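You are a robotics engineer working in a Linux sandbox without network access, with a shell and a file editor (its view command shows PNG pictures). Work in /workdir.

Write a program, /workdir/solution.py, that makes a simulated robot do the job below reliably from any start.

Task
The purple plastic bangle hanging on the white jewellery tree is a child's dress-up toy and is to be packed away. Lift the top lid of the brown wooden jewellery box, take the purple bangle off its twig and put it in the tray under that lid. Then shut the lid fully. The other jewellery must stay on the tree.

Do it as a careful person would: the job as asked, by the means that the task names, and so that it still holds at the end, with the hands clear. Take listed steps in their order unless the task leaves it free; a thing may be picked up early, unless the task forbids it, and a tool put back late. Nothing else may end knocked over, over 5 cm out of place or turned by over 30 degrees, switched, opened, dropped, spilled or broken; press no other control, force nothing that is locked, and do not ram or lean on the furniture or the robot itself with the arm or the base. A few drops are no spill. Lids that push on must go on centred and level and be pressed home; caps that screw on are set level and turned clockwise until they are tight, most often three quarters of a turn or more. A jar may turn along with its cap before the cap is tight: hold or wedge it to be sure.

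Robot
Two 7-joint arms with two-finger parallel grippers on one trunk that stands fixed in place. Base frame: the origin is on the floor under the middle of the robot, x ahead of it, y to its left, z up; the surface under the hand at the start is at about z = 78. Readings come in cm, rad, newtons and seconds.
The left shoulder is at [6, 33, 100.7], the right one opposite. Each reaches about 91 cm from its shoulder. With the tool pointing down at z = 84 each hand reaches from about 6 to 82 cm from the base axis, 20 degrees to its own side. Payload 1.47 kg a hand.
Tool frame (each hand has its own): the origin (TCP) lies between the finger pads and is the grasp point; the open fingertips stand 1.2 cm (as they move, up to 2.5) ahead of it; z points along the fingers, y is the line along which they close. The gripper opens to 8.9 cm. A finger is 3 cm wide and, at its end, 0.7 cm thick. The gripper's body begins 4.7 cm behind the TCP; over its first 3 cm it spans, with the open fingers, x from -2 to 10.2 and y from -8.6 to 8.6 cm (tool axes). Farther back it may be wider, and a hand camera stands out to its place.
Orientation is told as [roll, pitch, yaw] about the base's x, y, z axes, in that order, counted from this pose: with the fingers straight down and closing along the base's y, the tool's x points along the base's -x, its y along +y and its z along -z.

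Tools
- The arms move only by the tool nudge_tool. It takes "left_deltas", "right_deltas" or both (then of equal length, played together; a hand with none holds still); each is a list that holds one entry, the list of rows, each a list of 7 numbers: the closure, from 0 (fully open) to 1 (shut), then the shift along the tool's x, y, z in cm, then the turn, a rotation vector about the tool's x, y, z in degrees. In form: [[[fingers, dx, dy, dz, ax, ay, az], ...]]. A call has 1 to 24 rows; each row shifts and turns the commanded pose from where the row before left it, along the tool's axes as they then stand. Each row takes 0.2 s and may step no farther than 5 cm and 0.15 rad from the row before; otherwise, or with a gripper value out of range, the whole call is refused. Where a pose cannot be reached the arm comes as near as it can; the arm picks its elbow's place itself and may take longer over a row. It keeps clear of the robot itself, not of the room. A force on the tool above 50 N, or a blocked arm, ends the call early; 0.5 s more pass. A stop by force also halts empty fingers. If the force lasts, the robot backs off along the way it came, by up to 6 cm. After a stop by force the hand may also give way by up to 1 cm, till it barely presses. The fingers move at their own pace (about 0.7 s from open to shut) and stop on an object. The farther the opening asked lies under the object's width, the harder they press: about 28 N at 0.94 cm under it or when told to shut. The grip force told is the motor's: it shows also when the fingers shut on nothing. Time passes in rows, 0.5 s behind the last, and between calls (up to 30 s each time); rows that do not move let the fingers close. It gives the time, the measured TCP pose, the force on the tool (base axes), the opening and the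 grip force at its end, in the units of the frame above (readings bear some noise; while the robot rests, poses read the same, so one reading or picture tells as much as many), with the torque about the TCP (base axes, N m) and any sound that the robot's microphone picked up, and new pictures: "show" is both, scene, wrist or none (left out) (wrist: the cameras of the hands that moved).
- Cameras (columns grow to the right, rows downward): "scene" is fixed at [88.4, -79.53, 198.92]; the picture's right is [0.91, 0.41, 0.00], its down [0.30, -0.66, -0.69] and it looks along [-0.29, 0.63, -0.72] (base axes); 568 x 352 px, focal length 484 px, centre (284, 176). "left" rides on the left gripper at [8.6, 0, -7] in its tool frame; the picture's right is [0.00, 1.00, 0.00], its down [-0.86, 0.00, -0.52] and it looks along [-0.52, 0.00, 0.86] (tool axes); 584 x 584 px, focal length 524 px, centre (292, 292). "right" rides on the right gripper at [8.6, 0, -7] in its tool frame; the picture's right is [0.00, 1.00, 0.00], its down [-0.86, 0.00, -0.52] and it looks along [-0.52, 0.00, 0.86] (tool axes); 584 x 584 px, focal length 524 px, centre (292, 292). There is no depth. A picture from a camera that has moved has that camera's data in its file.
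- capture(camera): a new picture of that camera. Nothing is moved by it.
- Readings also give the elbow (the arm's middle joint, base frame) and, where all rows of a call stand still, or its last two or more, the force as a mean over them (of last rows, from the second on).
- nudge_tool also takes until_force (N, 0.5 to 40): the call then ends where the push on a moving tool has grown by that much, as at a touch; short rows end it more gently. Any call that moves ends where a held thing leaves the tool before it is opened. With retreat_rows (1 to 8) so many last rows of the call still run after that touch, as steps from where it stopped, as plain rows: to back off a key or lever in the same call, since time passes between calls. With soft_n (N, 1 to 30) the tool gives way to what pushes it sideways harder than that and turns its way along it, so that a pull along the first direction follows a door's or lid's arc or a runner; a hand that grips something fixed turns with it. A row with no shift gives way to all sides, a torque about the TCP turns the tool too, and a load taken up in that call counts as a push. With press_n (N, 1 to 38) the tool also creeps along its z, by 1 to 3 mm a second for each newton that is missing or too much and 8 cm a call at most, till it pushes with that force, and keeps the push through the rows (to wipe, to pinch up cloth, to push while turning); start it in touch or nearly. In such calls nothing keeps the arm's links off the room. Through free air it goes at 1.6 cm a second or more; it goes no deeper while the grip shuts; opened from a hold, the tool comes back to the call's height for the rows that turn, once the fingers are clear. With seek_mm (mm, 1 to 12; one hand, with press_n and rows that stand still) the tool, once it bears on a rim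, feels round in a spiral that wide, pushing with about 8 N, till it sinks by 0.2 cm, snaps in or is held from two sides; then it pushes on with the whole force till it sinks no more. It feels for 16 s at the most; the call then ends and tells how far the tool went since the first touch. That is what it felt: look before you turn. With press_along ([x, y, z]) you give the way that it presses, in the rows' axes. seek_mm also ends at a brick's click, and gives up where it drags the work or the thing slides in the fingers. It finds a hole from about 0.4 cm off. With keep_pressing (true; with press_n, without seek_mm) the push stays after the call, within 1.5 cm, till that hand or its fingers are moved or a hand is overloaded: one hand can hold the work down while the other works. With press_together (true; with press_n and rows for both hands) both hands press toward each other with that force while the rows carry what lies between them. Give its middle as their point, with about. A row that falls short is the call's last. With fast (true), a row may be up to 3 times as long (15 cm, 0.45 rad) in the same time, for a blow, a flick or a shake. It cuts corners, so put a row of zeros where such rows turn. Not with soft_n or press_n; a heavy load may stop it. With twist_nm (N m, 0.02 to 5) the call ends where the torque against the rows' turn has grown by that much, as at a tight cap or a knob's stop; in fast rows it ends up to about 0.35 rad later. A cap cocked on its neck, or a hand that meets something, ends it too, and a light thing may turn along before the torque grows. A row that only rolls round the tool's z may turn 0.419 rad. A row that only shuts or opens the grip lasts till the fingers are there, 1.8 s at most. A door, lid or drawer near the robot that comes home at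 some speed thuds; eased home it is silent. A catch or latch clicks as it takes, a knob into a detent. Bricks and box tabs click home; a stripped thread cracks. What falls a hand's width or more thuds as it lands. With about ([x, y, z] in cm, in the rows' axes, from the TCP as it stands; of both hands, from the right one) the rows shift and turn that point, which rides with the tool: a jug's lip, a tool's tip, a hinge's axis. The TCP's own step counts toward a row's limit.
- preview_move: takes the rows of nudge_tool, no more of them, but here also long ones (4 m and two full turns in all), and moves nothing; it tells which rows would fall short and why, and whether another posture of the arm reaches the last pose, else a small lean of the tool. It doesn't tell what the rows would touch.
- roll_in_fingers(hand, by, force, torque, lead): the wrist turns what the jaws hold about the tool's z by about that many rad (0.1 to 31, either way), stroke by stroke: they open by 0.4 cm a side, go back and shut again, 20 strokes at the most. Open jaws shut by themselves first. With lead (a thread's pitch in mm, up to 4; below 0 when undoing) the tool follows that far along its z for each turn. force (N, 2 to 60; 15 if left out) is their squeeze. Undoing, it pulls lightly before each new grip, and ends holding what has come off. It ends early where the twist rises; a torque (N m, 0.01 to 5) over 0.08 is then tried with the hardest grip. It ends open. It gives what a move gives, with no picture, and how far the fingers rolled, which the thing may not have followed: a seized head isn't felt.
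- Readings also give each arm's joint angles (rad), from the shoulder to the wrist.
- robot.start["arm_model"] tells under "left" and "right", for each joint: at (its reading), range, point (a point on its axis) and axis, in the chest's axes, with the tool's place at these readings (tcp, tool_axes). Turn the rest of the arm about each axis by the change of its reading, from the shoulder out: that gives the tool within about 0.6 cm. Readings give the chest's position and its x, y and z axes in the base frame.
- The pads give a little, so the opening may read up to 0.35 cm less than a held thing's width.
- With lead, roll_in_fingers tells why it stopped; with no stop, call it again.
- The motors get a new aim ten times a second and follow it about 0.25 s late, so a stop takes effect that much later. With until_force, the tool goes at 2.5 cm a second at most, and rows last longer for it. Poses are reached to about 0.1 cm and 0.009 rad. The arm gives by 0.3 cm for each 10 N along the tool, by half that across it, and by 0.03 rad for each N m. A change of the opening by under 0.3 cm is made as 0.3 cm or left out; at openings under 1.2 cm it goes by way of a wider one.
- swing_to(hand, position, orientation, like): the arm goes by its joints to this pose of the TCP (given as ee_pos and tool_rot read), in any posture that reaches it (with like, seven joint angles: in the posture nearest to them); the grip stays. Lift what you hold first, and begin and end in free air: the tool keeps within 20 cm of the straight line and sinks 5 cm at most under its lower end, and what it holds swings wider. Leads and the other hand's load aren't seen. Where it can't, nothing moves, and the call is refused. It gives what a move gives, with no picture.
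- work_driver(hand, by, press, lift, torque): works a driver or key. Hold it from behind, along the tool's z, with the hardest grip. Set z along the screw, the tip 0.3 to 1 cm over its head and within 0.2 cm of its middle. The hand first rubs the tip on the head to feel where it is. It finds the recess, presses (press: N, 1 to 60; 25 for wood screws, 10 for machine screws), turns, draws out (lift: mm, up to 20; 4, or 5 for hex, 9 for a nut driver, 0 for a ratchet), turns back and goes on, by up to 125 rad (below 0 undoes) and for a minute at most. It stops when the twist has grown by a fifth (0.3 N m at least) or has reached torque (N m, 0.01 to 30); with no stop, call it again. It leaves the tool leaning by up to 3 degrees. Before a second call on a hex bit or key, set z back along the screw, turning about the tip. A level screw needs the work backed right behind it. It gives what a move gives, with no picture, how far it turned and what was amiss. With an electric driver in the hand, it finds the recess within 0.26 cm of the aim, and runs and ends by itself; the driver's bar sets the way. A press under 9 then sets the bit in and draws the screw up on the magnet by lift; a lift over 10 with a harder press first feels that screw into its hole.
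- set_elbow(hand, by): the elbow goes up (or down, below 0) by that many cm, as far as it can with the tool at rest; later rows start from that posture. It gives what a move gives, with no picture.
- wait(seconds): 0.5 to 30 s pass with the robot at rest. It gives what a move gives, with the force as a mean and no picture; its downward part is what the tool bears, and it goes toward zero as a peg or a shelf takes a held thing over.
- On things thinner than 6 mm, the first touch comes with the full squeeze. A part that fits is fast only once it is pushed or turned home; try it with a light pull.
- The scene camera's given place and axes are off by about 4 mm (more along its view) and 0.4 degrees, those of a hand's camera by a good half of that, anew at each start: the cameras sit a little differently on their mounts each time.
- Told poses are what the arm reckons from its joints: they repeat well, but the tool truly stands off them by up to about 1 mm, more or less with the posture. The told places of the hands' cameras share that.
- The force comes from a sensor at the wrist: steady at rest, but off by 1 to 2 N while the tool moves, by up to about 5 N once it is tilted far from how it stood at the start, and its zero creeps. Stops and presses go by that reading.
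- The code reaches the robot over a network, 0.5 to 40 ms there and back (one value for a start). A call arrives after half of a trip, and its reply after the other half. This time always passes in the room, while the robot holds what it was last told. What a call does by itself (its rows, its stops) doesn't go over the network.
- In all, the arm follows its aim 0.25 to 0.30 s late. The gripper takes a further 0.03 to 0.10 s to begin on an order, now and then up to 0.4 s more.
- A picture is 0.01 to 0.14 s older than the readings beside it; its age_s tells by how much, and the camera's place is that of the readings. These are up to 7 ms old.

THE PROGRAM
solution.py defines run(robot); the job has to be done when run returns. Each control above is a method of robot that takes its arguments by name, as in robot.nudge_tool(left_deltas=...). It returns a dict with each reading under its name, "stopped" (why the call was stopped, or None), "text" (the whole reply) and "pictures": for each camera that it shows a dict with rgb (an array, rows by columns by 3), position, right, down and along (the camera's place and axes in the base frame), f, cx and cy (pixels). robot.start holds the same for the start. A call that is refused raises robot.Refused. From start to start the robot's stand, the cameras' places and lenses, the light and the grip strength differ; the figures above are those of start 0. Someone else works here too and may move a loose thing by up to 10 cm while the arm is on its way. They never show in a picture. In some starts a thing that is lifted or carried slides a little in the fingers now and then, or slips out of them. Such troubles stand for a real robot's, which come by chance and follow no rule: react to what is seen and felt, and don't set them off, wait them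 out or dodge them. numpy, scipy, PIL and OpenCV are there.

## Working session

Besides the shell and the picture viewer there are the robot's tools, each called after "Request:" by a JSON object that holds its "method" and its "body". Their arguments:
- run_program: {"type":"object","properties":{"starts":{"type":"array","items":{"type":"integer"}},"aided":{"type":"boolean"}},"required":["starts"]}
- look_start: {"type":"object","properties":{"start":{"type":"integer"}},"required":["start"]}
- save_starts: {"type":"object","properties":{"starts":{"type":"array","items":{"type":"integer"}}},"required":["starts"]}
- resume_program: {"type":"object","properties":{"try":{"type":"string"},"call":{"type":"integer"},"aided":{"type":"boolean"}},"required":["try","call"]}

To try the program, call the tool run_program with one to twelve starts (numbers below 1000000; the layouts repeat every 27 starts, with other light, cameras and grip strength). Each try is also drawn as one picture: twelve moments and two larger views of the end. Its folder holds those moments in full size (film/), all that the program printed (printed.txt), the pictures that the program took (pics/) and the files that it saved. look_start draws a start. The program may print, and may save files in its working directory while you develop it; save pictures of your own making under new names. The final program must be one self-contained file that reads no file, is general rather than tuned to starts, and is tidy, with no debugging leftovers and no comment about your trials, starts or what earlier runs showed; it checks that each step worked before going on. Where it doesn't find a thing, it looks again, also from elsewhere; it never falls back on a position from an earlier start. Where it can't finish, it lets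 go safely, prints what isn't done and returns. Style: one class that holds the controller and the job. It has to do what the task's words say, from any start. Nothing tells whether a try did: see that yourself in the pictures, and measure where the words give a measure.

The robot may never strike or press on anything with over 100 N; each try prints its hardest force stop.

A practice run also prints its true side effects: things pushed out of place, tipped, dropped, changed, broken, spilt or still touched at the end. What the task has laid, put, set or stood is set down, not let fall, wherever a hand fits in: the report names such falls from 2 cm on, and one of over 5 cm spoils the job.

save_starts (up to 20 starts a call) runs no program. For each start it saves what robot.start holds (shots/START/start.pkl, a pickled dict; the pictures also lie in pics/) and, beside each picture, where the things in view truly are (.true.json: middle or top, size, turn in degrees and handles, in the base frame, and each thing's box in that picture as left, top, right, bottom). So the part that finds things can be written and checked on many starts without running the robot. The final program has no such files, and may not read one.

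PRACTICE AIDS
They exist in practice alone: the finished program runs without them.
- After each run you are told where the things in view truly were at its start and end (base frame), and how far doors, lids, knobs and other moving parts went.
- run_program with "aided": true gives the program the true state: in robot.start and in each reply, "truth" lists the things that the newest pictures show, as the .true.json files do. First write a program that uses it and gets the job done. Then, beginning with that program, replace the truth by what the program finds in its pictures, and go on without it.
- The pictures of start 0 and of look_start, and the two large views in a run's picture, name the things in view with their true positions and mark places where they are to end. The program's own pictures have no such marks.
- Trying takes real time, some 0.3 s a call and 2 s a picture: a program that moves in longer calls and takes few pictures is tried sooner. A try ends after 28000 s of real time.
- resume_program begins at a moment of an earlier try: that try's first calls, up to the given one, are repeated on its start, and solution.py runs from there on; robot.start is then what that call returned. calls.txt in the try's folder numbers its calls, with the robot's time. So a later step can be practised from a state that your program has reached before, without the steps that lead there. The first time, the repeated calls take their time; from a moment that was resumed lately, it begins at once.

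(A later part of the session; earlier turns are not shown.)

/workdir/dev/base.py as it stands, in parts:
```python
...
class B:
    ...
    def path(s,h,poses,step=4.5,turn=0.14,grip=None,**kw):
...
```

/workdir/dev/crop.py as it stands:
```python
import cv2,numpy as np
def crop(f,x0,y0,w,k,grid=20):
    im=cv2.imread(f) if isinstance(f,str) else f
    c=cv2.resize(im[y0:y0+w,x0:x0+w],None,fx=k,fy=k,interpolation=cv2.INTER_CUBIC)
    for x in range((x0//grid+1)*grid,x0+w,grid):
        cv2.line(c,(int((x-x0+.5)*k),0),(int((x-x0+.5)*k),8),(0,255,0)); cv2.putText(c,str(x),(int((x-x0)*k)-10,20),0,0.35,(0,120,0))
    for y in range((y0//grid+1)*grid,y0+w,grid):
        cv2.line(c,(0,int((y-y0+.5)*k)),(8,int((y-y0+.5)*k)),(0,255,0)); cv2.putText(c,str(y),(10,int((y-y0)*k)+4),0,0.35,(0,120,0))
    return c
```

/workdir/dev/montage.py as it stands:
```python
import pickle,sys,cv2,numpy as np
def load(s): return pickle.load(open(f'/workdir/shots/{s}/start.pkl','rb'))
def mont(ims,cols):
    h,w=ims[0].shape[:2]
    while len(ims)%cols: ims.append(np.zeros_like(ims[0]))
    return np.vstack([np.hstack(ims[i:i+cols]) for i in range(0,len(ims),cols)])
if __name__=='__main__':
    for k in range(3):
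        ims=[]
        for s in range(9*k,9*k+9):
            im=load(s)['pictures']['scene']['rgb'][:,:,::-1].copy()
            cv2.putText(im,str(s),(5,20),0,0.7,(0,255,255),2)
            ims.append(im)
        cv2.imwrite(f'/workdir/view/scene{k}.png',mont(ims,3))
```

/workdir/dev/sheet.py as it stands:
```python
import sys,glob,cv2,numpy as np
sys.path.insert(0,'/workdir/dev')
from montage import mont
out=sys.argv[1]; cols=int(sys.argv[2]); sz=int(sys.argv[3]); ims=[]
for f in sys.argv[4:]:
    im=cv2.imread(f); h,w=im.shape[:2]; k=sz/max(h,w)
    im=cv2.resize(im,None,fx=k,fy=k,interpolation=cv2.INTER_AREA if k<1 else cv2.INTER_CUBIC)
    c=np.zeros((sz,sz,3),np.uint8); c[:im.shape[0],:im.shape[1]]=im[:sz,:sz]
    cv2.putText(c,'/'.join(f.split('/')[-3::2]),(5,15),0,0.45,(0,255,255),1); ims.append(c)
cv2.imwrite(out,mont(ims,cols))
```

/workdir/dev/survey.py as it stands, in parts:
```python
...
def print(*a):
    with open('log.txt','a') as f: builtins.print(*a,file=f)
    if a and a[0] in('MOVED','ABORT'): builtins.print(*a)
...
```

```bash
cd /workdir; for s in 2 4 5 6 7 8 9 10 11 12 13 14; do echo -n "$s: "; grep -E '^T (held|off|c1|c2|c3)' runs/007_start$s/log.txt | sed 's/.*in tool//' | tr '\n' ' '; grep -o "heard', '[a-z ]*" runs/007_start$s/log.txt | tr '\n' ' '; echo; done; grep -h '^T look ' runs/007*/log.txt | cut -c1-100; d=runs/007_start11/pics; ls $d/*.png | tr '\n' ' '; python3 dev/sheet.py view/a.png 5 350 $(ls $d/*.png | tail -n +4)
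```

```text
2:  [ 0.08 -0.01  0.67]  [-0.02 -0.03  0.7 ]  [-0.09 -0.03  0.13]  [-0.11  0.04 -0.46]  [-0.15  0.04 -0.5 ] heard', 'thud 
4:  [ 0.11 -0.11  0.8 ]  [0.08 0.02 0.73]  [0.14 0.05 0.73]  [0.11 0.01 0.76]  [0.05 0.   0.77] 
5:  [ 0.07 -0.06  0.79]  [ 0.06 -0.08  0.77]  [ 0.03 -0.07  0.7 ]  [-0.09  0.02  0.71]  [-0.06 -0.03  0.7 ] 
6:  [ 0.01 -0.09  0.69]  [ 0.1  -0.12  0.68]  [ 0.16 -0.02  0.71]  [-0.    0.06  0.67]  [-0.02  0.04  0.68] 
7:  [-0.05 -0.06  0.76]  [-0.07 -0.05  0.77]  [-0.08 -0.    0.76]  [-0.09  0.07  0.82]  [-0.12  0.02  0.87] heard', 'thud 
8:  [-0.04  0.01  0.82]  [-0.05  0.05  0.76]  [ 0.05 -0.04  0.76]  [0.05 0.04 0.82]  [0.02 0.01 0.8 ] 
9:  [ 0.09 -0.04  0.74]  [ 0.03 -0.06  0.72]  [ 0.12 -0.05  0.71]  [ 0.03 -0.    0.7 ]  [0.05 0.02 0.69] 
10:  [-0.04 -0.05  0.77]  [-0.01 -0.04  0.75]  [0.04 0.04 0.75]  [-0.02 -0.04  0.77]  [ 0.07 -0.01  0.75] 
11:  [ 0.04 -0.03  0.71]  [-0.04 -0.02  0.69]  [0.   0.03 0.69]  [0.02 0.03 0.67]  [0.03 0.02 0.75] 
12:  [0.06 0.26 0.83]  [0.11 0.19 0.72]  [0.25 0.09 0.6 ]  [ 0.14 -0.06  0.36]  [ 0.21 -0.02  0.27] 
13:  [-0.03 -0.01  0.75]  [ 0.04 -0.03  0.76]  [-0.22 -0.03  0.39]  [-0.22  0.1   0.01]  [-0.25  0.09 -1.03] 
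14:  [0.04 0.2  0.78]  [0.03 0.23 0.73]  [0.09 0.11 0.73]  [ 0.17 -0.09  0.75]  [ 0.17 -0.14  0.72] 
T look lid 98.0 [56.5, -14.0, 90.4] bangle [87.4, 11.7, 109.0] -113.0 1 in tool [-0.08 -0.01 14.67]
T look lid 98.0 [51.5, -14.0, 90.4] bangle [82.4, 11.7, 109.0] -113.0 1 in tool [-0.2   0.21 14.7 ]
T look lid 98.0 [51.5, -9.1, 90.4] bangle [82.4, 16.7, 109.0] -113.0 1 in tool [-0.22  0.09 14.66]
T look lid 98.0 [56.5, -13.9, 90.4] bangle [87.4, 11.7, 109.0] -113.0 1 in tool [-0.14  0.23 14.74]
T look lid 98.0 [51.7, -13.9, 90.4] bangle [82.4, 11.7, 109.0] -113.0 1 in tool [ 0.03 -0.03 14.66]
T look lid 98.0 [51.7, -13.9, 90.4] bangle [82.4, 11.7, 109.0] -113.0 1 in tool [-0.16  0.2  14.76]
T look lid 98.0 [56.6, -13.8, 90.4] bangle [87.4, 11.7, 109.0] -113.0 1 in tool [-0.23  0.11 14.69]
T look lid 98.0 [51.5, -14.1, 90.4] bangle [82.4, 11.7, 109.0] -113.0 1 in tool [-0.12 -0.01 14.64]
T look lid 98.0 [51.6, -8.9, 90.4] bangle [82.4, 16.7, 109.0] -113.0 1 in tool [-0.15  0.23 14.83]
T look lid 98.0 [56.7, -13.9, 90.4] bangle [87.4, 11.7, 109.0] -113.0 1 in tool [-0.07  0.22 14.77]
T look lid 98.0 [51.7, -14.0, 90.4] bangle [82.4, 11.7, 109.0] -113.0 1 in tool [-0.06 -0.08 14.68]
T look lid 98.0 [51.6, -8.9, 90.4] bangle [82.4, 16.7, 109.0] -113.0 1 in tool [-0.04  0.17 14.77]
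runs/007_start11/pics/000_left.png runs/007_start11/pics/000_right.png runs/007_start11/pics/000_scene.png runs/007_start11/pics/004_right.png runs/007_start11/pics/006_right.png runs/007_start11/pics/016_right.png runs/007_start11/pics/021_left.png runs/007_start11/pics/023_left.png runs/007_start11/pics/026_left.png runs/007_start11/pics/029_left.png runs/007_start11/pics/032_left.png runs/007_start11/pics/034_left.png runs/007_start11/pics/037_left.png runs/007_start11/pics/039_left.png runs/007_start11/pics/044_left.png runs/007_start11/pics/048_right.png runs/007_start11/pics/057_right.png runs/007_start11/pics/059_right.png 
```

View /workdir/view/a.png

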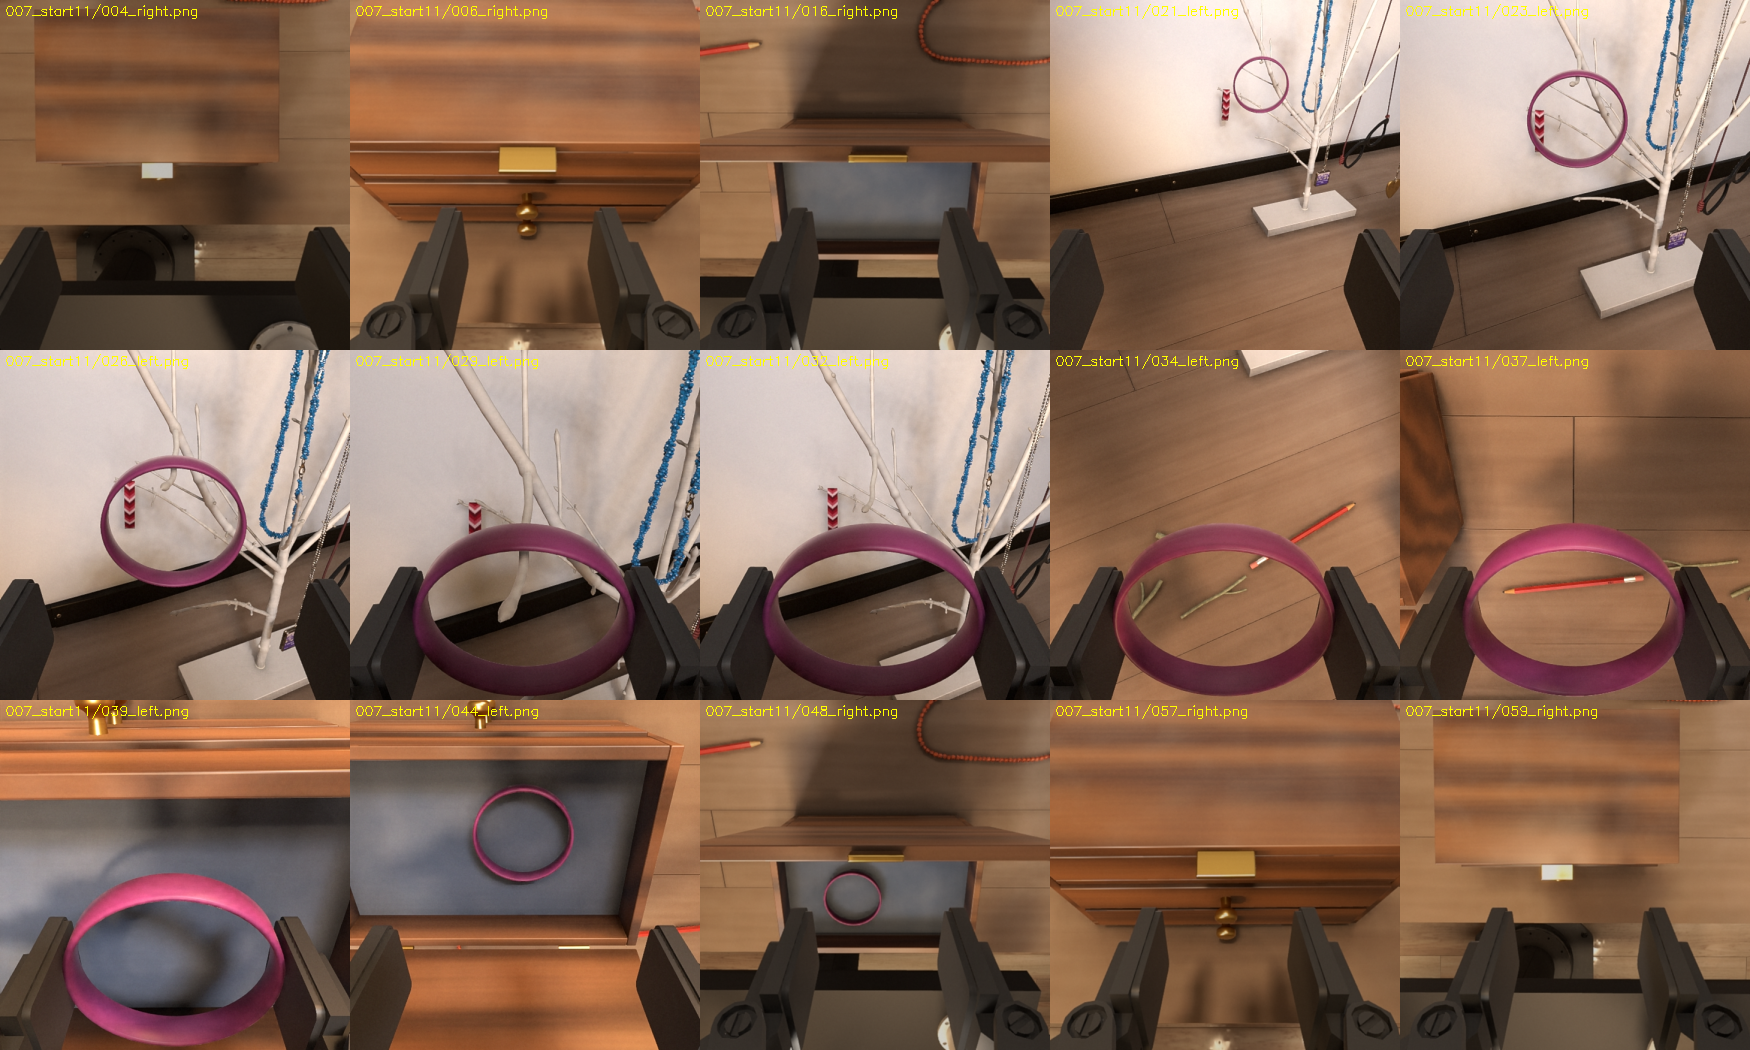

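```bash
cd /workdir; cat > dev/data.py <<'E'
import glob,pickle,numpy as np,sys
sys.path.insert(0,'/workdir/dev')
np.set_printoptions(precision=2,suppress=True,linewidth=200)
def shots(tag,pat='00[67]_*'):
    for f in sorted(glob.glob(f'/workdir/runs/{pat}/p_{tag}.pkl'),key=lambda f:int(f.split('start')[1].split('/')[0])):
        pic,tr=pickle.load(open(f,'rb')); yield int(f.split('start')[1].split('/')[0]),pic,{t['name']:t for t in tr}
def start(s): return pickle.load(open(f'/workdir/shots/{s}/start.pkl','rb'))
E
python3 - <<'E'
import sys; sys.path.insert(0,'dev')
from data import *
import cv2
from montage import mont
ims=[]
for tag in ('far','look2','c3','placed','pre2'):
    for s,pic,T in list(shots(tag))[::3]:
        im=cv2.GaussianBlur(pic['rgb'].astype(np.float32),(0,0),1.0)
        r,g,b=im.transpose(2,0,1)
        p=(np.minimum(r,b)-g)/(im.max(2)+25)
        v=cv2.applyColorMap(np.uint8(np.clip((p+0.1)/0.5,0,1)*255),cv2.COLORMAP_JET)
        ims.append(cv2.resize(np.hstack([pic['rgb'][:,:,::-1],v]),(380,190),interpolation=cv2.INTER_AREA))
cv2.imwrite('view/a.png',mont(ims,5))
E
```

```text
(no output)
```

View /workdir/view/a.png

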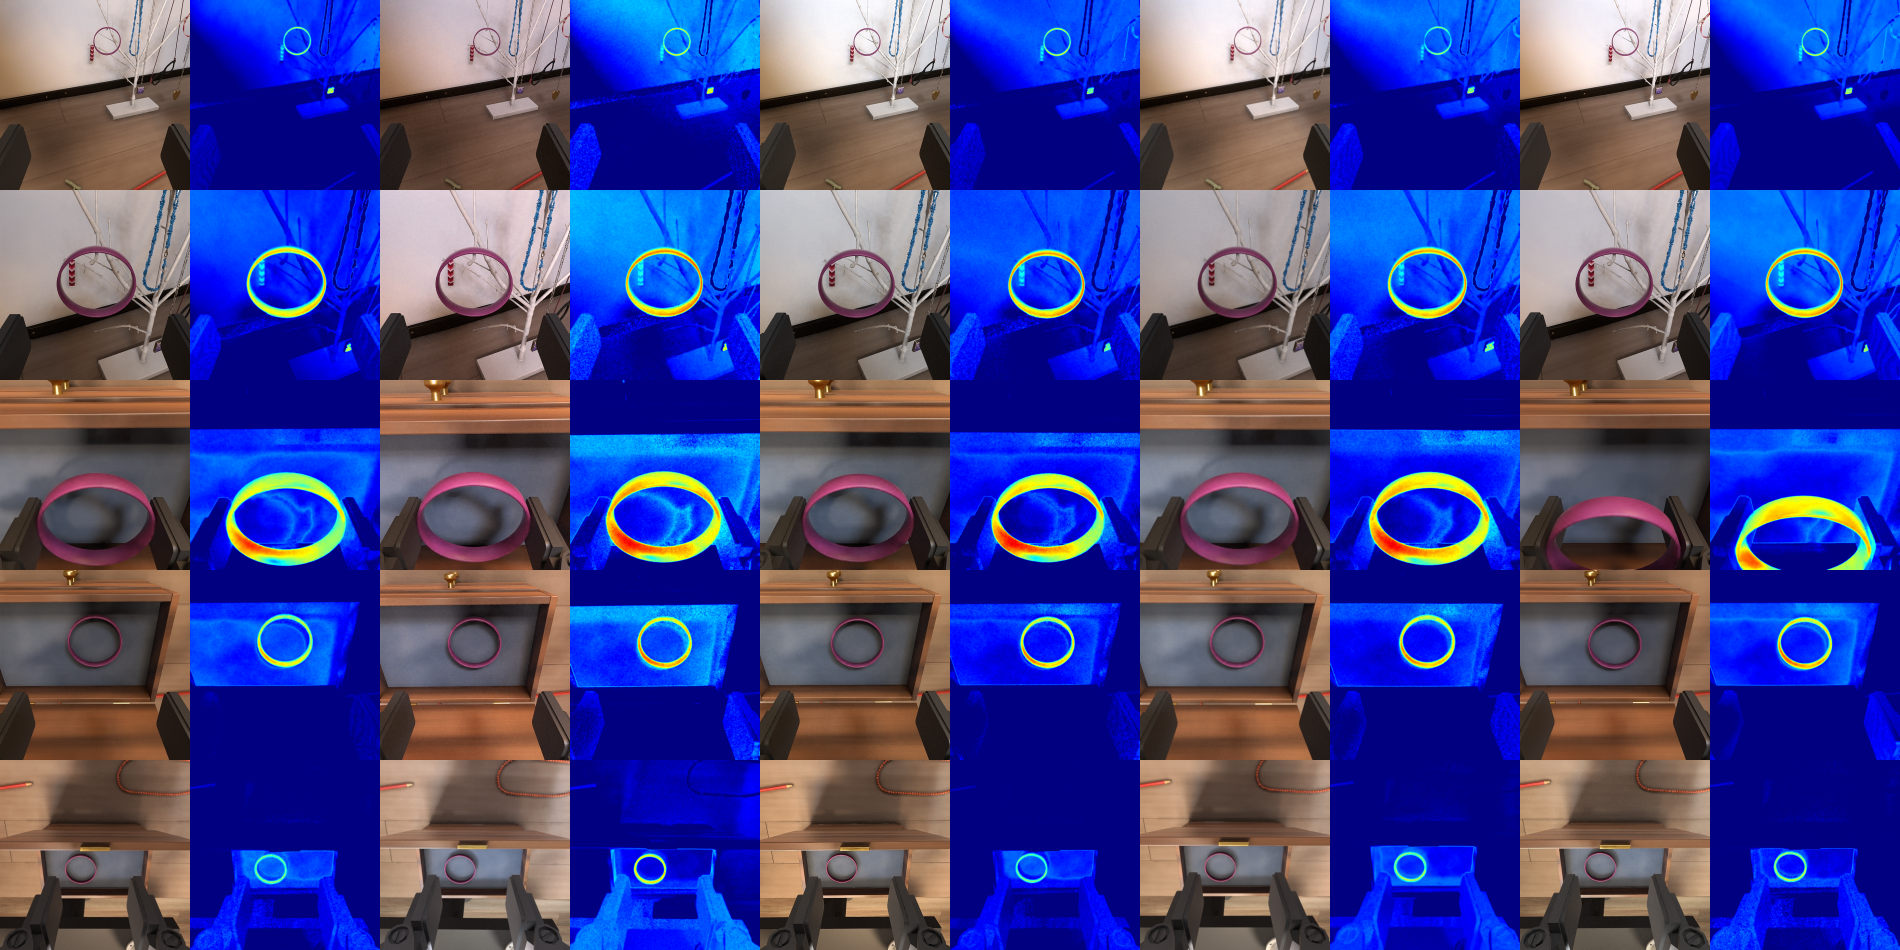

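```bash
cd /workdir; cat > dev/ring.py <<'E'
import numpy as np, cv2
from scipy.optimize import least_squares
from scipy.spatial.transform import Rotation as Rot
UP=np.array([0,0,1.])
RING_MID=3.40; RING_HALF=0.6
def unit(v): v=np.asarray(v,float); return v/np.linalg.norm(v,axis=-1,keepdims=True)
def project(pic,p):
    d=np.asarray(p)-pic['position']; z=np.maximum(d@pic['along'],1e-3)
    return np.stack([pic['cx']-.5+pic['f']*(d@pic['right'])/z,pic['cy']-.5+pic['f']*(d@pic['down'])/z],-1)
def rays(pic,uv):
    uv=np.asarray(uv,float)
    return unit(pic['along']+((uv[...,:1]+.5-pic['cx'])*pic['right']+(uv[...,1:]+.5-pic['cy'])*pic['down'])/pic['f'])
def purple(pic):
    im=cv2.GaussianBlur(pic['rgb'].astype(np.float32),(0,0),1.0)
    r,g,b=im.transpose(2,0,1)
    return (np.minimum(r,b)-g)/(im.max(2)+25)
def circle(c,n,r,k=72):
    a=unit(np.cross(n,np.eye(3)[np.argmin(np.abs(n))])); b=np.cross(n,a); t=np.linspace(0,2*np.pi,k,endpoint=False)[:,None]
    return c+r*(np.cos(t)*a+np.sin(t)*b)
def direction(yaw,el): return np.array([np.cos(yaw)*np.cos(el),np.sin(yaw)*np.cos(el),np.sin(el)])
def ring_miss(pic,d,c,n):
    """signed distance by which rays d pass the mid circle, in units of the band's apparent half width"""
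    o=pic['position']; P=circle(c,n,RING_MID)
    j=np.argmax(d@unit(P-o).T,1); P=P[j]; rad=(P-c)/RING_MID
    m=unit(np.cross(np.cross(n,rad),d))
    half=np.hypot(RING_HALF*(m@n),0.16*np.sum(m*rad,1))
    return np.sum((P-o)*m,1)*np.sign(np.sum(m*rad,1)),half
def find_ring(pic,axes,dbg=False):
    p=purple(pic); best=None
    n,lab,stats,_=cv2.connectedComponentsWithStats(cv2.dilate(np.uint8(p>0.085),np.ones((5,5))))
    order=1+np.argsort(-stats[1:,4])[:4]
    for i in order:
        if max(stats[i,2:4])<30: continue
        vals=p[(lab==i)&(p>0.085)]
        cut=max(0.07,0.45*np.percentile(vals,80))
        v,u=np.nonzero((lab==i)&(p>cut)); uv=np.column_stack([u,v])
        if len(uv)<60: continue
        uv=uv[np.linspace(0,len(uv)-1,min(len(uv),500)).astype(int)]
        d=rays(pic,uv); (cu,cv),size,_=cv2.minAreaRect(uv.astype(np.float32))
        ray=rays(pic,[cu,cv]); c0=pic['position']+ray*7.1*pic['f']/max(size)/(ray@pic['along'])
        for n0 in axes:
            n0=unit(n0); a=unit(np.cross(n0,np.eye(3)[np.argmin(np.abs(n0))])); B=np.array([a,np.cross(n0,a)])
            ax=lambda x:unit(n0+x[3:]@B)
            def res(x):
                m,h=ring_miss(pic,d,x[:3],ax(x)); return m/(h+0.05)*np.sqrt(np.mean(h+.05))/np.linalg.norm(x[:3]-pic['position'])*np.linalg.norm(c0-pic['position'])
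            def res(x):
                m,h=ring_miss(pic,d,x[:3],ax(x)); return m
            x=least_squares(res,np.r_[c0,0,0],loss='soft_l1',f_scale=0.4,max_nfev=25,x_scale=[1,1,1,.2,.2]).x
            c,nn=x[:3],ax(x)
            # silhouette overlap
            sc=overlap(pic,p>cut,lab==i,c,nn)
            if dbg: print(i,c,nn,sc)
            if best is None or sc>best[0]: best=(sc,c,nn)
    return best
def draw_ring(pic,c,n):
    img=np.zeros(pic['rgb'].shape[:2],np.uint8)
    loops=[project(pic,circle(c+n*h,n,r,48)) for h,r in ((-.6,3.27),(-.6,3.42),(0,3.56),(.6,3.42),(.6,3.27))]
    L=np.int32(np.clip(np.stack(loops,1),-2000,2000)*8)
    for k in range(48): cv2.fillConvexPoly(img,cv2.convexHull(np.vstack([L[k-1],L[k]])),1,8,3)
    return img>0
def overlap(pic,mask,blob,c,n):
    m=draw_ring(pic,c,n); s=mask&blob
    return (m&s).sum()/max(1,(m|s).sum())
E
cat > dev/t_ring.py <<'E'
import sys,time; sys.path.insert(0,'/workdir/dev')
from data import *; from ring import *
for tag in ('far','look','look2','held','c3','placed','pre2'):
    E=[];t0=time.time()
    for s,pic,T in shots(tag):
        B=T['purple bangle']; al=pic['along']
        if tag in('far','look','look2'):
            y=np.arctan2(al[1],al[0]); axes=[direction(y+k,0) for k in (-.6,0,.6)]
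        elif tag=='held': axes=[direction(np.radians(-23),0)]
        else: axes=[UP]
        r=find_ring(pic,axes)
        if r is None: print(tag,s,'none'); continue
        sc,c,n=r; nt=direction(np.radians(B['yaw']+90),0) if B['tilt']<45 else UP
        n=n*np.sign(n@nt); A=np.array([pic['right'],pic['down'],al])
        E.append([*(A@(c-B['centre'])),*np.degrees(A@np.cross(nt,n)),sc])
    E=np.array(E); print(tag,'%.2fs'%((time.time()-t0)/len(E)),'\n mean',E.mean(0),'\n std ',E.std(0),'\n max ',np.abs(E).max(0),'minscore',E[:,-1].min().round(2))
E
python3 dev/t_ring.py
```

```text
far 0.12s 
 mean [-0.48  2.07 -5.62  0.85 -3.47 -2.17  0.47] 
 std  [ 0.81  3.26  8.54  5.93 16.16  9.64  0.24] 
 max  [ 2.13 10.38 26.88 17.47 38.19 22.94  0.7 ] minscore 0.03
look 0.14s 
 mean [ 0.03  0.13 -0.68  3.04 -0.2  -0.13  0.64] 
 std  [0.19 0.12 0.24 0.22 0.4  0.23 0.04] 
 max  [0.39 0.38 1.03 3.43 0.83 0.5  0.7 ] minscore 0.58
look2 0.07s 
 mean [ 0.02  0.02 -0.6   3.23 -0.09 -0.05  0.7 ] 
 std  [0.17 0.11 0.25 0.31 0.28 0.17 0.03] 
 max  [0.29 0.26 0.95 3.88 0.67 0.41 0.74] minscore 0.65
held 0.04s 
 mean [ 0.03 -0.11 -0.54  3.8  -0.39 -0.23  0.7 ] 
 std  [0.18 0.1  0.26 0.23 0.41 0.26 0.04] 
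 max  [0.35 0.26 0.97 4.15 1.11 0.67 0.76] minscore 0.6
c3 0.04s 
 mean [ 0.06 -0.23 -0.45  3.8  -0.26 -0.16  0.82] 
 std  [0.13 0.17 0.24 1.84 0.82 0.5  0.06] 
 max  [0.31 0.58 0.77 9.46 1.57 0.95 0.88] minscore 0.62
placed 0.03s 
 mean [ 0.05  0.08 -0.69  2.17  0.23  0.14  0.86] 
 std  [0.12 0.13 0.24 0.38 0.52 0.31 0.01] 
 max  [0.27 0.36 1.07 2.83 1.25 0.74 0.88] minscore 0.83
pre2 0.04s 
 mean [ 0.07  0.04 -1.31  2.25  0.49  0.19  0.81] 
 std  [0.18 0.15 0.2  0.87 0.53 0.21 0.11] 
 max  [0.42 0.31 1.68 3.41 1.36 0.52 0.89] minscore 0.45
```

```bash
cd /workdir; python3 - <<'E'
import sys; sys.path.insert(0,'dev')
from data import *; from ring import *
from montage import mont
ims=[]
for tag in ('far','look','held','placed'):
  for s,pic,T in list(shots(tag))[1:8:3]:
    B=T['purple bangle']; nt=direction(np.radians(B['yaw']+90),0) if B['tilt']<45 else UP
    sc,c,n=find_ring(pic,[nt],dbg=tag=='far')
    m=draw_ring(pic,c,n); uv=project(pic,np.array(B['centre'])); w=int(4.6*pic['f']/((B['centre']-pic['position'])@pic['along']))
    k=400/(2*w); M=np.array([[k,0,200-k*uv[0]],[0,k,200-k*uv[1]]])
    im=cv2.warpAffine(pic['rgb'][:,:,::-1].copy(),M,(400,400)); mm=cv2.warpAffine(np.uint8(m)*255,M,(400,400))
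    cs,_=cv2.findContours(np.uint8(mm>127),cv2.RETR_LIST,cv2.CHAIN_APPROX_NONE); cv2.drawContours(im,cs,-1,(0,255,0),1)
    ims.append(im)
cv2.imwrite('view/a.png',mont(ims,4))
E
```

```text
2 [ 49.2   30.15 122.53] [-0.1  -0.94  0.34] 0.006610255674780636
1 [ 48.09  28.5  116.47] [-0.11 -0.99  0.11] 0.0027009165876504897
1 [ 81.35  12.13 109.14] [ 0.92 -0.38  0.03] 0.6318622174381054
1 [ 81.47  12.36 109.52] [ 0.91 -0.4   0.04] 0.6968566862013852
2 [ 38.97  29.8  111.31] [-0.26 -0.93  0.24] 0.0
```

View /workdir/view/a.png

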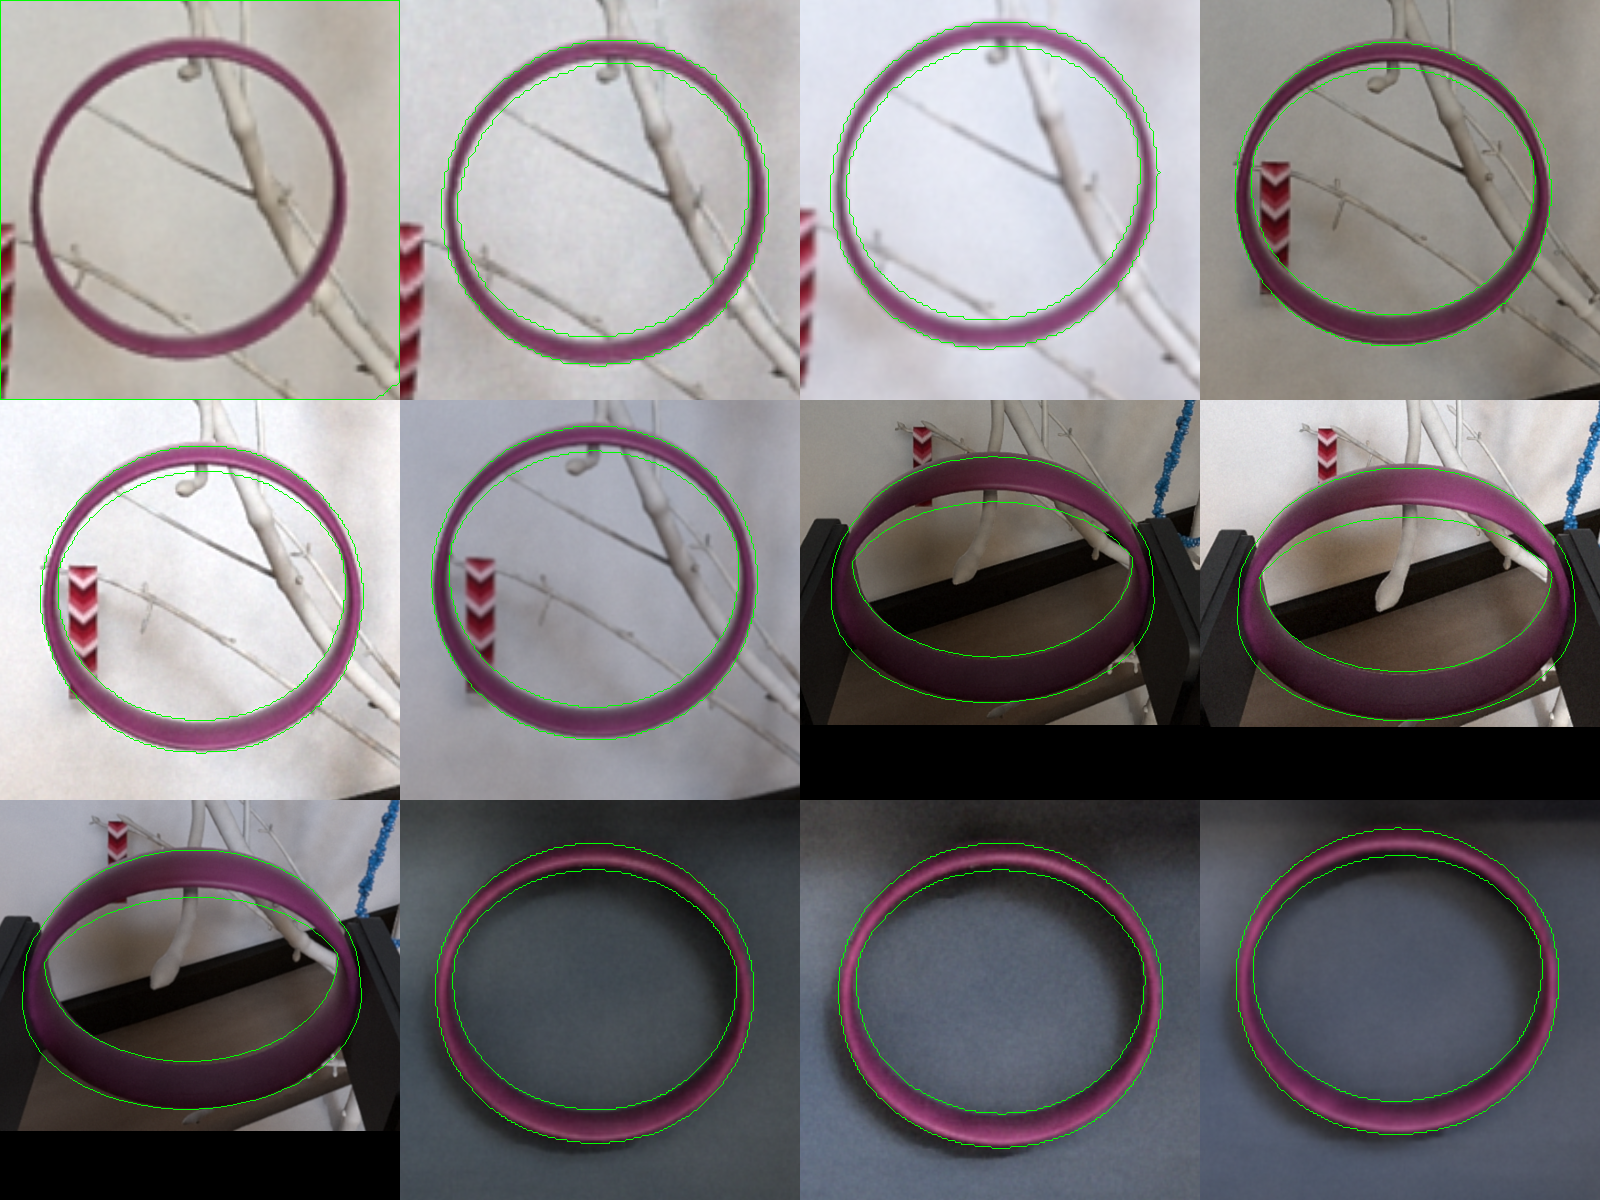

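```bash
cd /workdir; python3 - <<'E'
s=open('dev/ring.py').read()
s=s[:s.index('def ring_miss')]+'''
RING_MID=3.41; RING_WALL=0.155
def ring_outline_error(pic,d,c,n):
    o=pic['position']; P=circle(c,n,RING_MID)
    P=P[np.argmax(d@unit(P-o).T,1)]; rad=(P-c)/RING_MID
    m=unit(np.cross(np.cross(n,rad),d))
    half=np.hypot(RING_HALF*(m@n),RING_WALL*np.sum(m*rad,1))
    return (np.abs(np.sum((P-o)*m,1))-half)*pic['f']/np.linalg.norm(P-o,axis=1), half*pic['f']/np.linalg.norm(P-o,axis=1)
def find_ring(pic,axes,dbg=False):
    p=purple(pic); best=None
    n,lab,stats,_=cv2.connectedComponentsWithStats(cv2.dilate(np.uint8(p>0.075),np.ones((7,7))))
    for i in 1+np.argsort(-stats[1:,4])[:4]:
        if max(stats[i,2:4])<35: continue
        blob=lab==i
        mask=blob&(p>max(0.06,0.45*np.percentile(p[blob&(p>0.075)],80)))
        v,u=np.nonzero(mask&~cv2.erode(np.uint8(mask),np.ones((3,3))).astype(bool))
        if len(u)<60: continue
        uv=np.column_stack([u,v])[np.linspace(0,len(u)-1,min(len(u),400)).astype(int)]
        d=rays(pic,uv); mid,size,_=cv2.minAreaRect(uv.astype(np.float32))
        ray=rays(pic,mid); c0=pic['position']+ray*7.1*pic['f']/max(size)/(ray@pic['along'])
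        for n0 in axes:
            n0=unit(n0); B=(circle(np.zeros(3),n0,1,4))[:2]
            ax=lambda x:unit(n0+x[3:]@B)
            x=np.r_[c0,0,0]
            for k,scale in ((1,8),(0,1.5)):
                def res(x):
                    e,h=ring_outline_error(pic,d,x[:3],ax(x)); return e+k*h
                x=least_squares(res,x,loss='cauchy',f_scale=scale,max_nfev=20,x_scale=[1,1,1,.2,.2]).x
            c,nn=x[:3],ax(x)
            m=draw_ring(pic,c,nn); sc=(m&mask).sum()/max(1,(m|mask).sum())
            if dbg: print(i,c,nn,sc)
            if best is None or sc>best[0]: best=(sc,c,nn)
    return best
def draw_ring(pic,c,n):
    img=np.zeros(pic['rgb'].shape[:2],np.uint8)
    loops=[project(pic,circle(c+n*RING_HALF*np.sin(t),n,RING_MID+RING_WALL*np.cos(t),48)) for t in np.arange(8)*np.pi/4]
    L=np.int32(np.clip(np.stack(loops,1),-2000,2000)*8)
    for k in range(48): cv2.fillConvexPoly(img,cv2.convexHull(np.vstack([L[k-1],L[k]])),1,8,3)
    return img>0
'''
open('dev/ring.py','w').write(s)
E
python3 dev/t_ring.py
```

```text
far 0.19s 
 mean [  0.07  -0.27   0.8  -10.83   0.82   1.13   0.63] 
 std  [0.23 0.31 0.64 4.34 1.9  1.25 0.15] 
 max  [ 0.51  1.14  2.1  21.19  3.73  3.22  0.77] minscore 0.3
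look 0.26s 
 mean [ 0.03 -0.09  0.27 -4.9  -0.07 -0.02  0.74] 
 std  [0.19 0.14 0.37 2.15 0.35 0.2  0.06] 
 max  [0.41 0.29 1.16 8.78 0.77 0.45 0.82] minscore 0.62
look2 0.15s 
 mean [ 0.04 -0.04  0.13 -1.48  0.35  0.21  0.8 ] 
 std  [0.17 0.11 0.28 0.93 0.29 0.17 0.04] 
 max  [0.3  0.23 0.7  3.91 0.86 0.52 0.84] minscore 0.69
held 0.07s 
 mean [-0.03  0.04  0.1   0.99  0.16  0.1   0.74] 
 std  [0.22 0.17 0.27 2.74 0.85 0.53 0.17] 
 max  [0.54 0.4  0.57 7.71 2.89 1.82 0.88] minscore 0.34
c3 0.07s 
 mean [ 0.06 -0.03 -0.01  1.92 -0.96 -0.59  0.79] 
 std  [0.12 0.28 0.3  3.4  1.69 1.02 0.22] 
 max  [0.26 0.69 0.68 8.34 6.89 4.2  0.92] minscore 0.35
placed 0.06s 
 mean [ 0.04  0.02 -0.39  1.21  0.43  0.26  0.9 ] 
 std  [0.13 0.13 0.24 0.44 0.36 0.21 0.02] 
 max  [0.28 0.3  0.77 2.05 1.17 0.7  0.92] minscore 0.85
pre2 0.05s 
 mean [ 0.01  0.08 -0.57  0.08 -0.09 -0.03  0.87] 
 std  [0.17 0.15 0.45 1.99 0.44 0.16 0.06] 
 max  [0.37 0.34 1.05 6.6  1.51 0.56 0.91] minscore 0.66
```

```bash
cd /workdir; python3 - <<'E'
s=open('dev/ring.py').read()
a=s.index('        v,u=np.nonzero(mask&~'); b=s.index('            c,nn=x[:3],ax(x)')
s=s[:a]+'''        edge=mask&~cv2.erode(np.uint8(mask),np.ones((3,3))).astype(bool)
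        if edge.sum()<60: continue
        uv,ev=[np.argwhere(m)[np.linspace(0,m.sum()-1,400).astype(int),::-1] for m in (mask,edge)]
        d,de=rays(pic,uv),rays(pic,ev); mid,size,_=cv2.minAreaRect(uv.astype(np.float32))
        ray=rays(pic,mid); c0=pic['position']+ray*7.1*pic['f']/max(size)/(ray@pic['along'])
        for n0 in axes:
            n0=unit(n0); B=(circle(np.zeros(3),n0,1,4))[:2]
            ax=lambda x:unit(n0+x[3:5]@B)
            def body(x):
                e,h=ring_outline_error(pic,d,x[:3],ax(x)); return e+h
            def outline(x):
                return np.r_[ring_outline_error(pic,de,x[:3],ax(x))[0]-x[5],x[5]]
            x=least_squares(body,np.r_[c0,0,0],loss='cauchy',f_scale=max(size)/12,max_nfev=25,x_scale=[1,1,1,.2,.2]).x
            x=least_squares(outline,np.r_[x,0],loss='cauchy',f_scale=max(size)/80,max_nfev=25,x_scale=[1,1,1,.2,.2,3]).x
'''+s[b:]
open('dev/ring.py','w').write(s)
E
python3 dev/t_ring.py
```

```text
far 0.17s 
 mean [-0.05  0.25 -0.77  2.51 -0.05 -0.18  0.61] 
 std  [0.22 0.13 0.25 1.24 0.27 0.22 0.14] 
 max  [0.4  0.51 1.15 6.57 0.86 0.91 0.75] minscore 0.3
look 0.30s 
 mean [ 0.03  0.09 -0.5   2.55 -0.03 -0.03  0.72] 
 std  [0.19 0.12 0.24 0.21 0.15 0.09 0.04] 
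 max  [0.39 0.34 0.87 3.04 0.3  0.18 0.78] minscore 0.64
look2 0.13s 
 mean [ 0.02  0.   -0.35  2.16 -0.01 -0.    0.8 ] 
 std  [0.17 0.11 0.25 0.19 0.19 0.11 0.03] 
 max  [0.3  0.25 0.77 2.51 0.37 0.22 0.84] minscore 0.75
held 0.07s 
 mean [ 0.03 -0.06 -0.23  2.3  -0.27 -0.16  0.82] 
 std  [0.18 0.11 0.26 0.33 0.27 0.18 0.04] 
 max  [0.35 0.21 0.66 2.85 0.71 0.44 0.87] minscore 0.73
c3 0.05s 
 mean [ 0.06 -0.13 -0.04  1.48 -0.37 -0.23  0.9 ] 
 std  [0.13 0.12 0.22 0.4  0.5  0.31 0.01] 
 max  [0.33 0.37 0.39 2.51 0.97 0.59 0.92] minscore 0.88
placed 0.05s 
 mean [ 0.04  0.03 -0.41  1.37  0.46  0.28  0.9 ] 
 std  [0.13 0.13 0.24 0.43 0.37 0.22 0.02] 
 max  [0.28 0.31 0.81 2.01 1.31 0.79 0.93] minscore 0.86
pre2 0.05s 
 mean [ 0.02  0.07 -0.71  0.79  0.1   0.04  0.87] 
 std  [0.18 0.15 0.19 0.81 0.25 0.1  0.06] 
 max  [0.37 0.35 1.11 1.88 0.57 0.22 0.91] minscore 0.68
```

```bash
cd /workdir; cat > dev/edges.py <<'E'
import numpy as np, cv2
from scipy.optimize import least_squares
from scipy.spatial.transform import Rotation as Rot
from ring import project,rays,unit,UP
R0=np.diag([-1.,1,-1])
def rpy2R(r): return Rot.from_euler('xyz',r).as_matrix()@R0
def tone(pic):
    return cv2.GaussianBlur(np.log(pic['rgb'].astype(np.float32)+15),(0,0),0.8)
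def split(pic,segs,px=22):
    """indices and fractions that cut the 3-D segments into pieces"""
    ends=project(pic,segs); out=[]
    for i,(a,b) in enumerate(ends):
        n=int(np.clip(round(np.linalg.norm(b-a)/px),1,24))
        out+=[(i,(k+.1)/n,(k+.9)/n) for k in range(n)]
    out=np.array(out); return out[:,0].astype(int),out[:,1:]
def fit_edges(pic,model,x0,sigma,windows=(10,5,3),hidden=None,dbg=None):
    img=tone(pic); x=np.array(x0,float); x0=x.copy(); h,w=img.shape[:2]
    idx,fr=split(pic,model(x))
    def pieces(x):
        s=model(x)[idx]; return project(pic,s[:,:1]+fr[...,None]*(s[:,1:]-s[:,:1]))
    for win in windows:
        P=pieces(x); mid=P.mean(1); t=unit(P[:,1]-P[:,0]); n=t@np.array([[0,1.],[-1,0]])
        ok=((P>2)&(P<[w-3,h-3])).all((1,2))
        if hidden is not None:
            ij=np.int32(np.clip(mid,0,[w-1,h-1])); ok&=~hidden[ij[:,1],ij[:,0]]
        off=np.arange(-win-1,win+1.01,.5); al=np.linspace(0,1,9)
        S=P[:,None,None,0]+al[None,None,:,None]*(P[:,1]-P[:,0])[:,None,None]+off[None,:,None,None]*n[:,None,None]
        S=np.float32(S.reshape(len(P),-1,2))
        prof=cv2.remap(img,S[...,0],S[...,1],cv2.INTER_LINEAR,borderMode=cv2.BORDER_REPLICATE).reshape(len(P),len(off),9,3).mean(2)
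        g=np.linalg.norm(prof[:,4:]-prof[:,:-4],axis=2); off=off[2:-2]
        k=np.argmax(g*np.exp(-.5*(off/win)**2),1); r=np.arange(len(P)); strength=g[r,k]
        ok&=(k>0)&(k<len(off)-1)&(strength>0.03)
        k=np.clip(k,1,len(off)-2); a,b,c=g[r,k-1],g[r,k],g[r,k+1]
        d=off[k]+.5*np.clip(.5*(a-c)/np.minimum(a-2*b+c,-1e-6),-1,1)
        target=mid+d[:,None]*n; wt=ok*np.sqrt(np.minimum(strength/0.15,1))
        err=lambda x:np.sum((pieces(x).mean(1)-target)*n,1)
        sc=win/4
        x=least_squares(lambda x:np.r_[wt*np.arcsinh(err(x)/sc)*sc,(x-x0)/sigma],x,x_scale=sigma,loss='soft_l1',f_scale=sc*1.5,max_nfev=15).x
    e=err(x)
    if dbg is not None: dbg.update(P=pieces(x),target=target,ok=ok,e=e,idx=idx,strength=strength,n=n)
    seen=((P>2)&(P<[w-3,h-3])).all((1,2))
    if hidden is not None: seen&=~hidden[ij[:,1],ij[:,0]]
    return x,(ok&(np.abs(e)<1.5)).sum()/max(seen.sum(),1)
def show(pic,d,k=1):
    im=cv2.resize(pic['rgb'][:,:,::-1].copy(),None,fx=k,fy=k,interpolation=cv2.INTER_CUBIC)
    f=lambda p:tuple(np.int32(np.clip((p+.5)*k-.5,-3000,3000)*8).tolist())
    for P,t,ok,e in zip(d['P'],d['target'],d['ok'],d['e']):
        cv2.line(im,f(P[0]),f(P[1]),(0,255,0) if ok and abs(e)<1.5 else (0,0,255),1,cv2.LINE_AA,3)
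    return im
E
python3 - <<'E'
import sys; sys.path.insert(0,'dev')
from data import *; from edges import *
from crop import crop
st=start(9); pic=st['pictures']['right']; p=np.array(st['right_ee_pos']); R=rpy2R(st['right_tool_rot'])
a=pic['rgb'][:,:,::-1]; a=np.uint8(255*(a/255.)**0.6)
b=[pic for s,pic,T in shots('pre') if s==9][0]['rgb'][:,:,::-1]; b=np.uint8(255*(b/255.)**0.6)
cv2.imwrite('view/a.png',np.hstack([crop(a,0,354,230,2.5),crop(a,354,354,230,2.5),crop(b,0,330,230,2.5)]))
for q in ([1.5,4.44,1.2],[-1.5,4.44,1.2],[1.5,5.14,1.2],[-1.5,4.44,-1]): print(q,project(pic,p+R@q))
for s in range(6):
    st=start(s)
    for h in ('left','right'):
        pic=st['pictures'][h]; p=np.array(st[h+'_ee_pos']); R=rpy2R(st[h+'_tool_rot']); print(R.T@(pic['position']-p),R.T@pic['along'],end=' ')
    print()
E
```

```text
[1.5, 4.44, 1.2] [510.64 380.91]
[-1.5, 4.44, 1.2] [482.82 479.54]
[1.5, 5.14, 1.2] [544.94 380.9 ]
[-1.5, 4.44, -1] [517.67 571.25]
[ 8.48 -0.01 -6.94] [-0.52 -0.    0.86] [ 8.63  0.03 -6.96] [-0.52 -0.    0.86] 
[ 8.56 -0.06 -6.98] [-0.52 -0.    0.86] [ 8.58  0.09 -7.  ] [-0.52  0.    0.86] 
[ 8.52  0.07 -6.96] [-0.52 -0.    0.86] [ 8.61 -0.04 -6.97] [-0.52 -0.    0.86] 
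[ 8.55  0.06 -6.99] [-0.52 -0.    0.86] [ 8.62 -0.04 -7.01] [-0.52 -0.    0.86] 
[ 8.54  0.03 -6.99] [-0.52 -0.    0.86] [ 8.61 -0.04 -7.  ] [-0.52 -0.    0.86] 
[ 8.52 -0.01 -6.97] [-0.52 -0.    0.86] [ 8.67  0.03 -6.93] [-0.52 -0.    0.86] 
```

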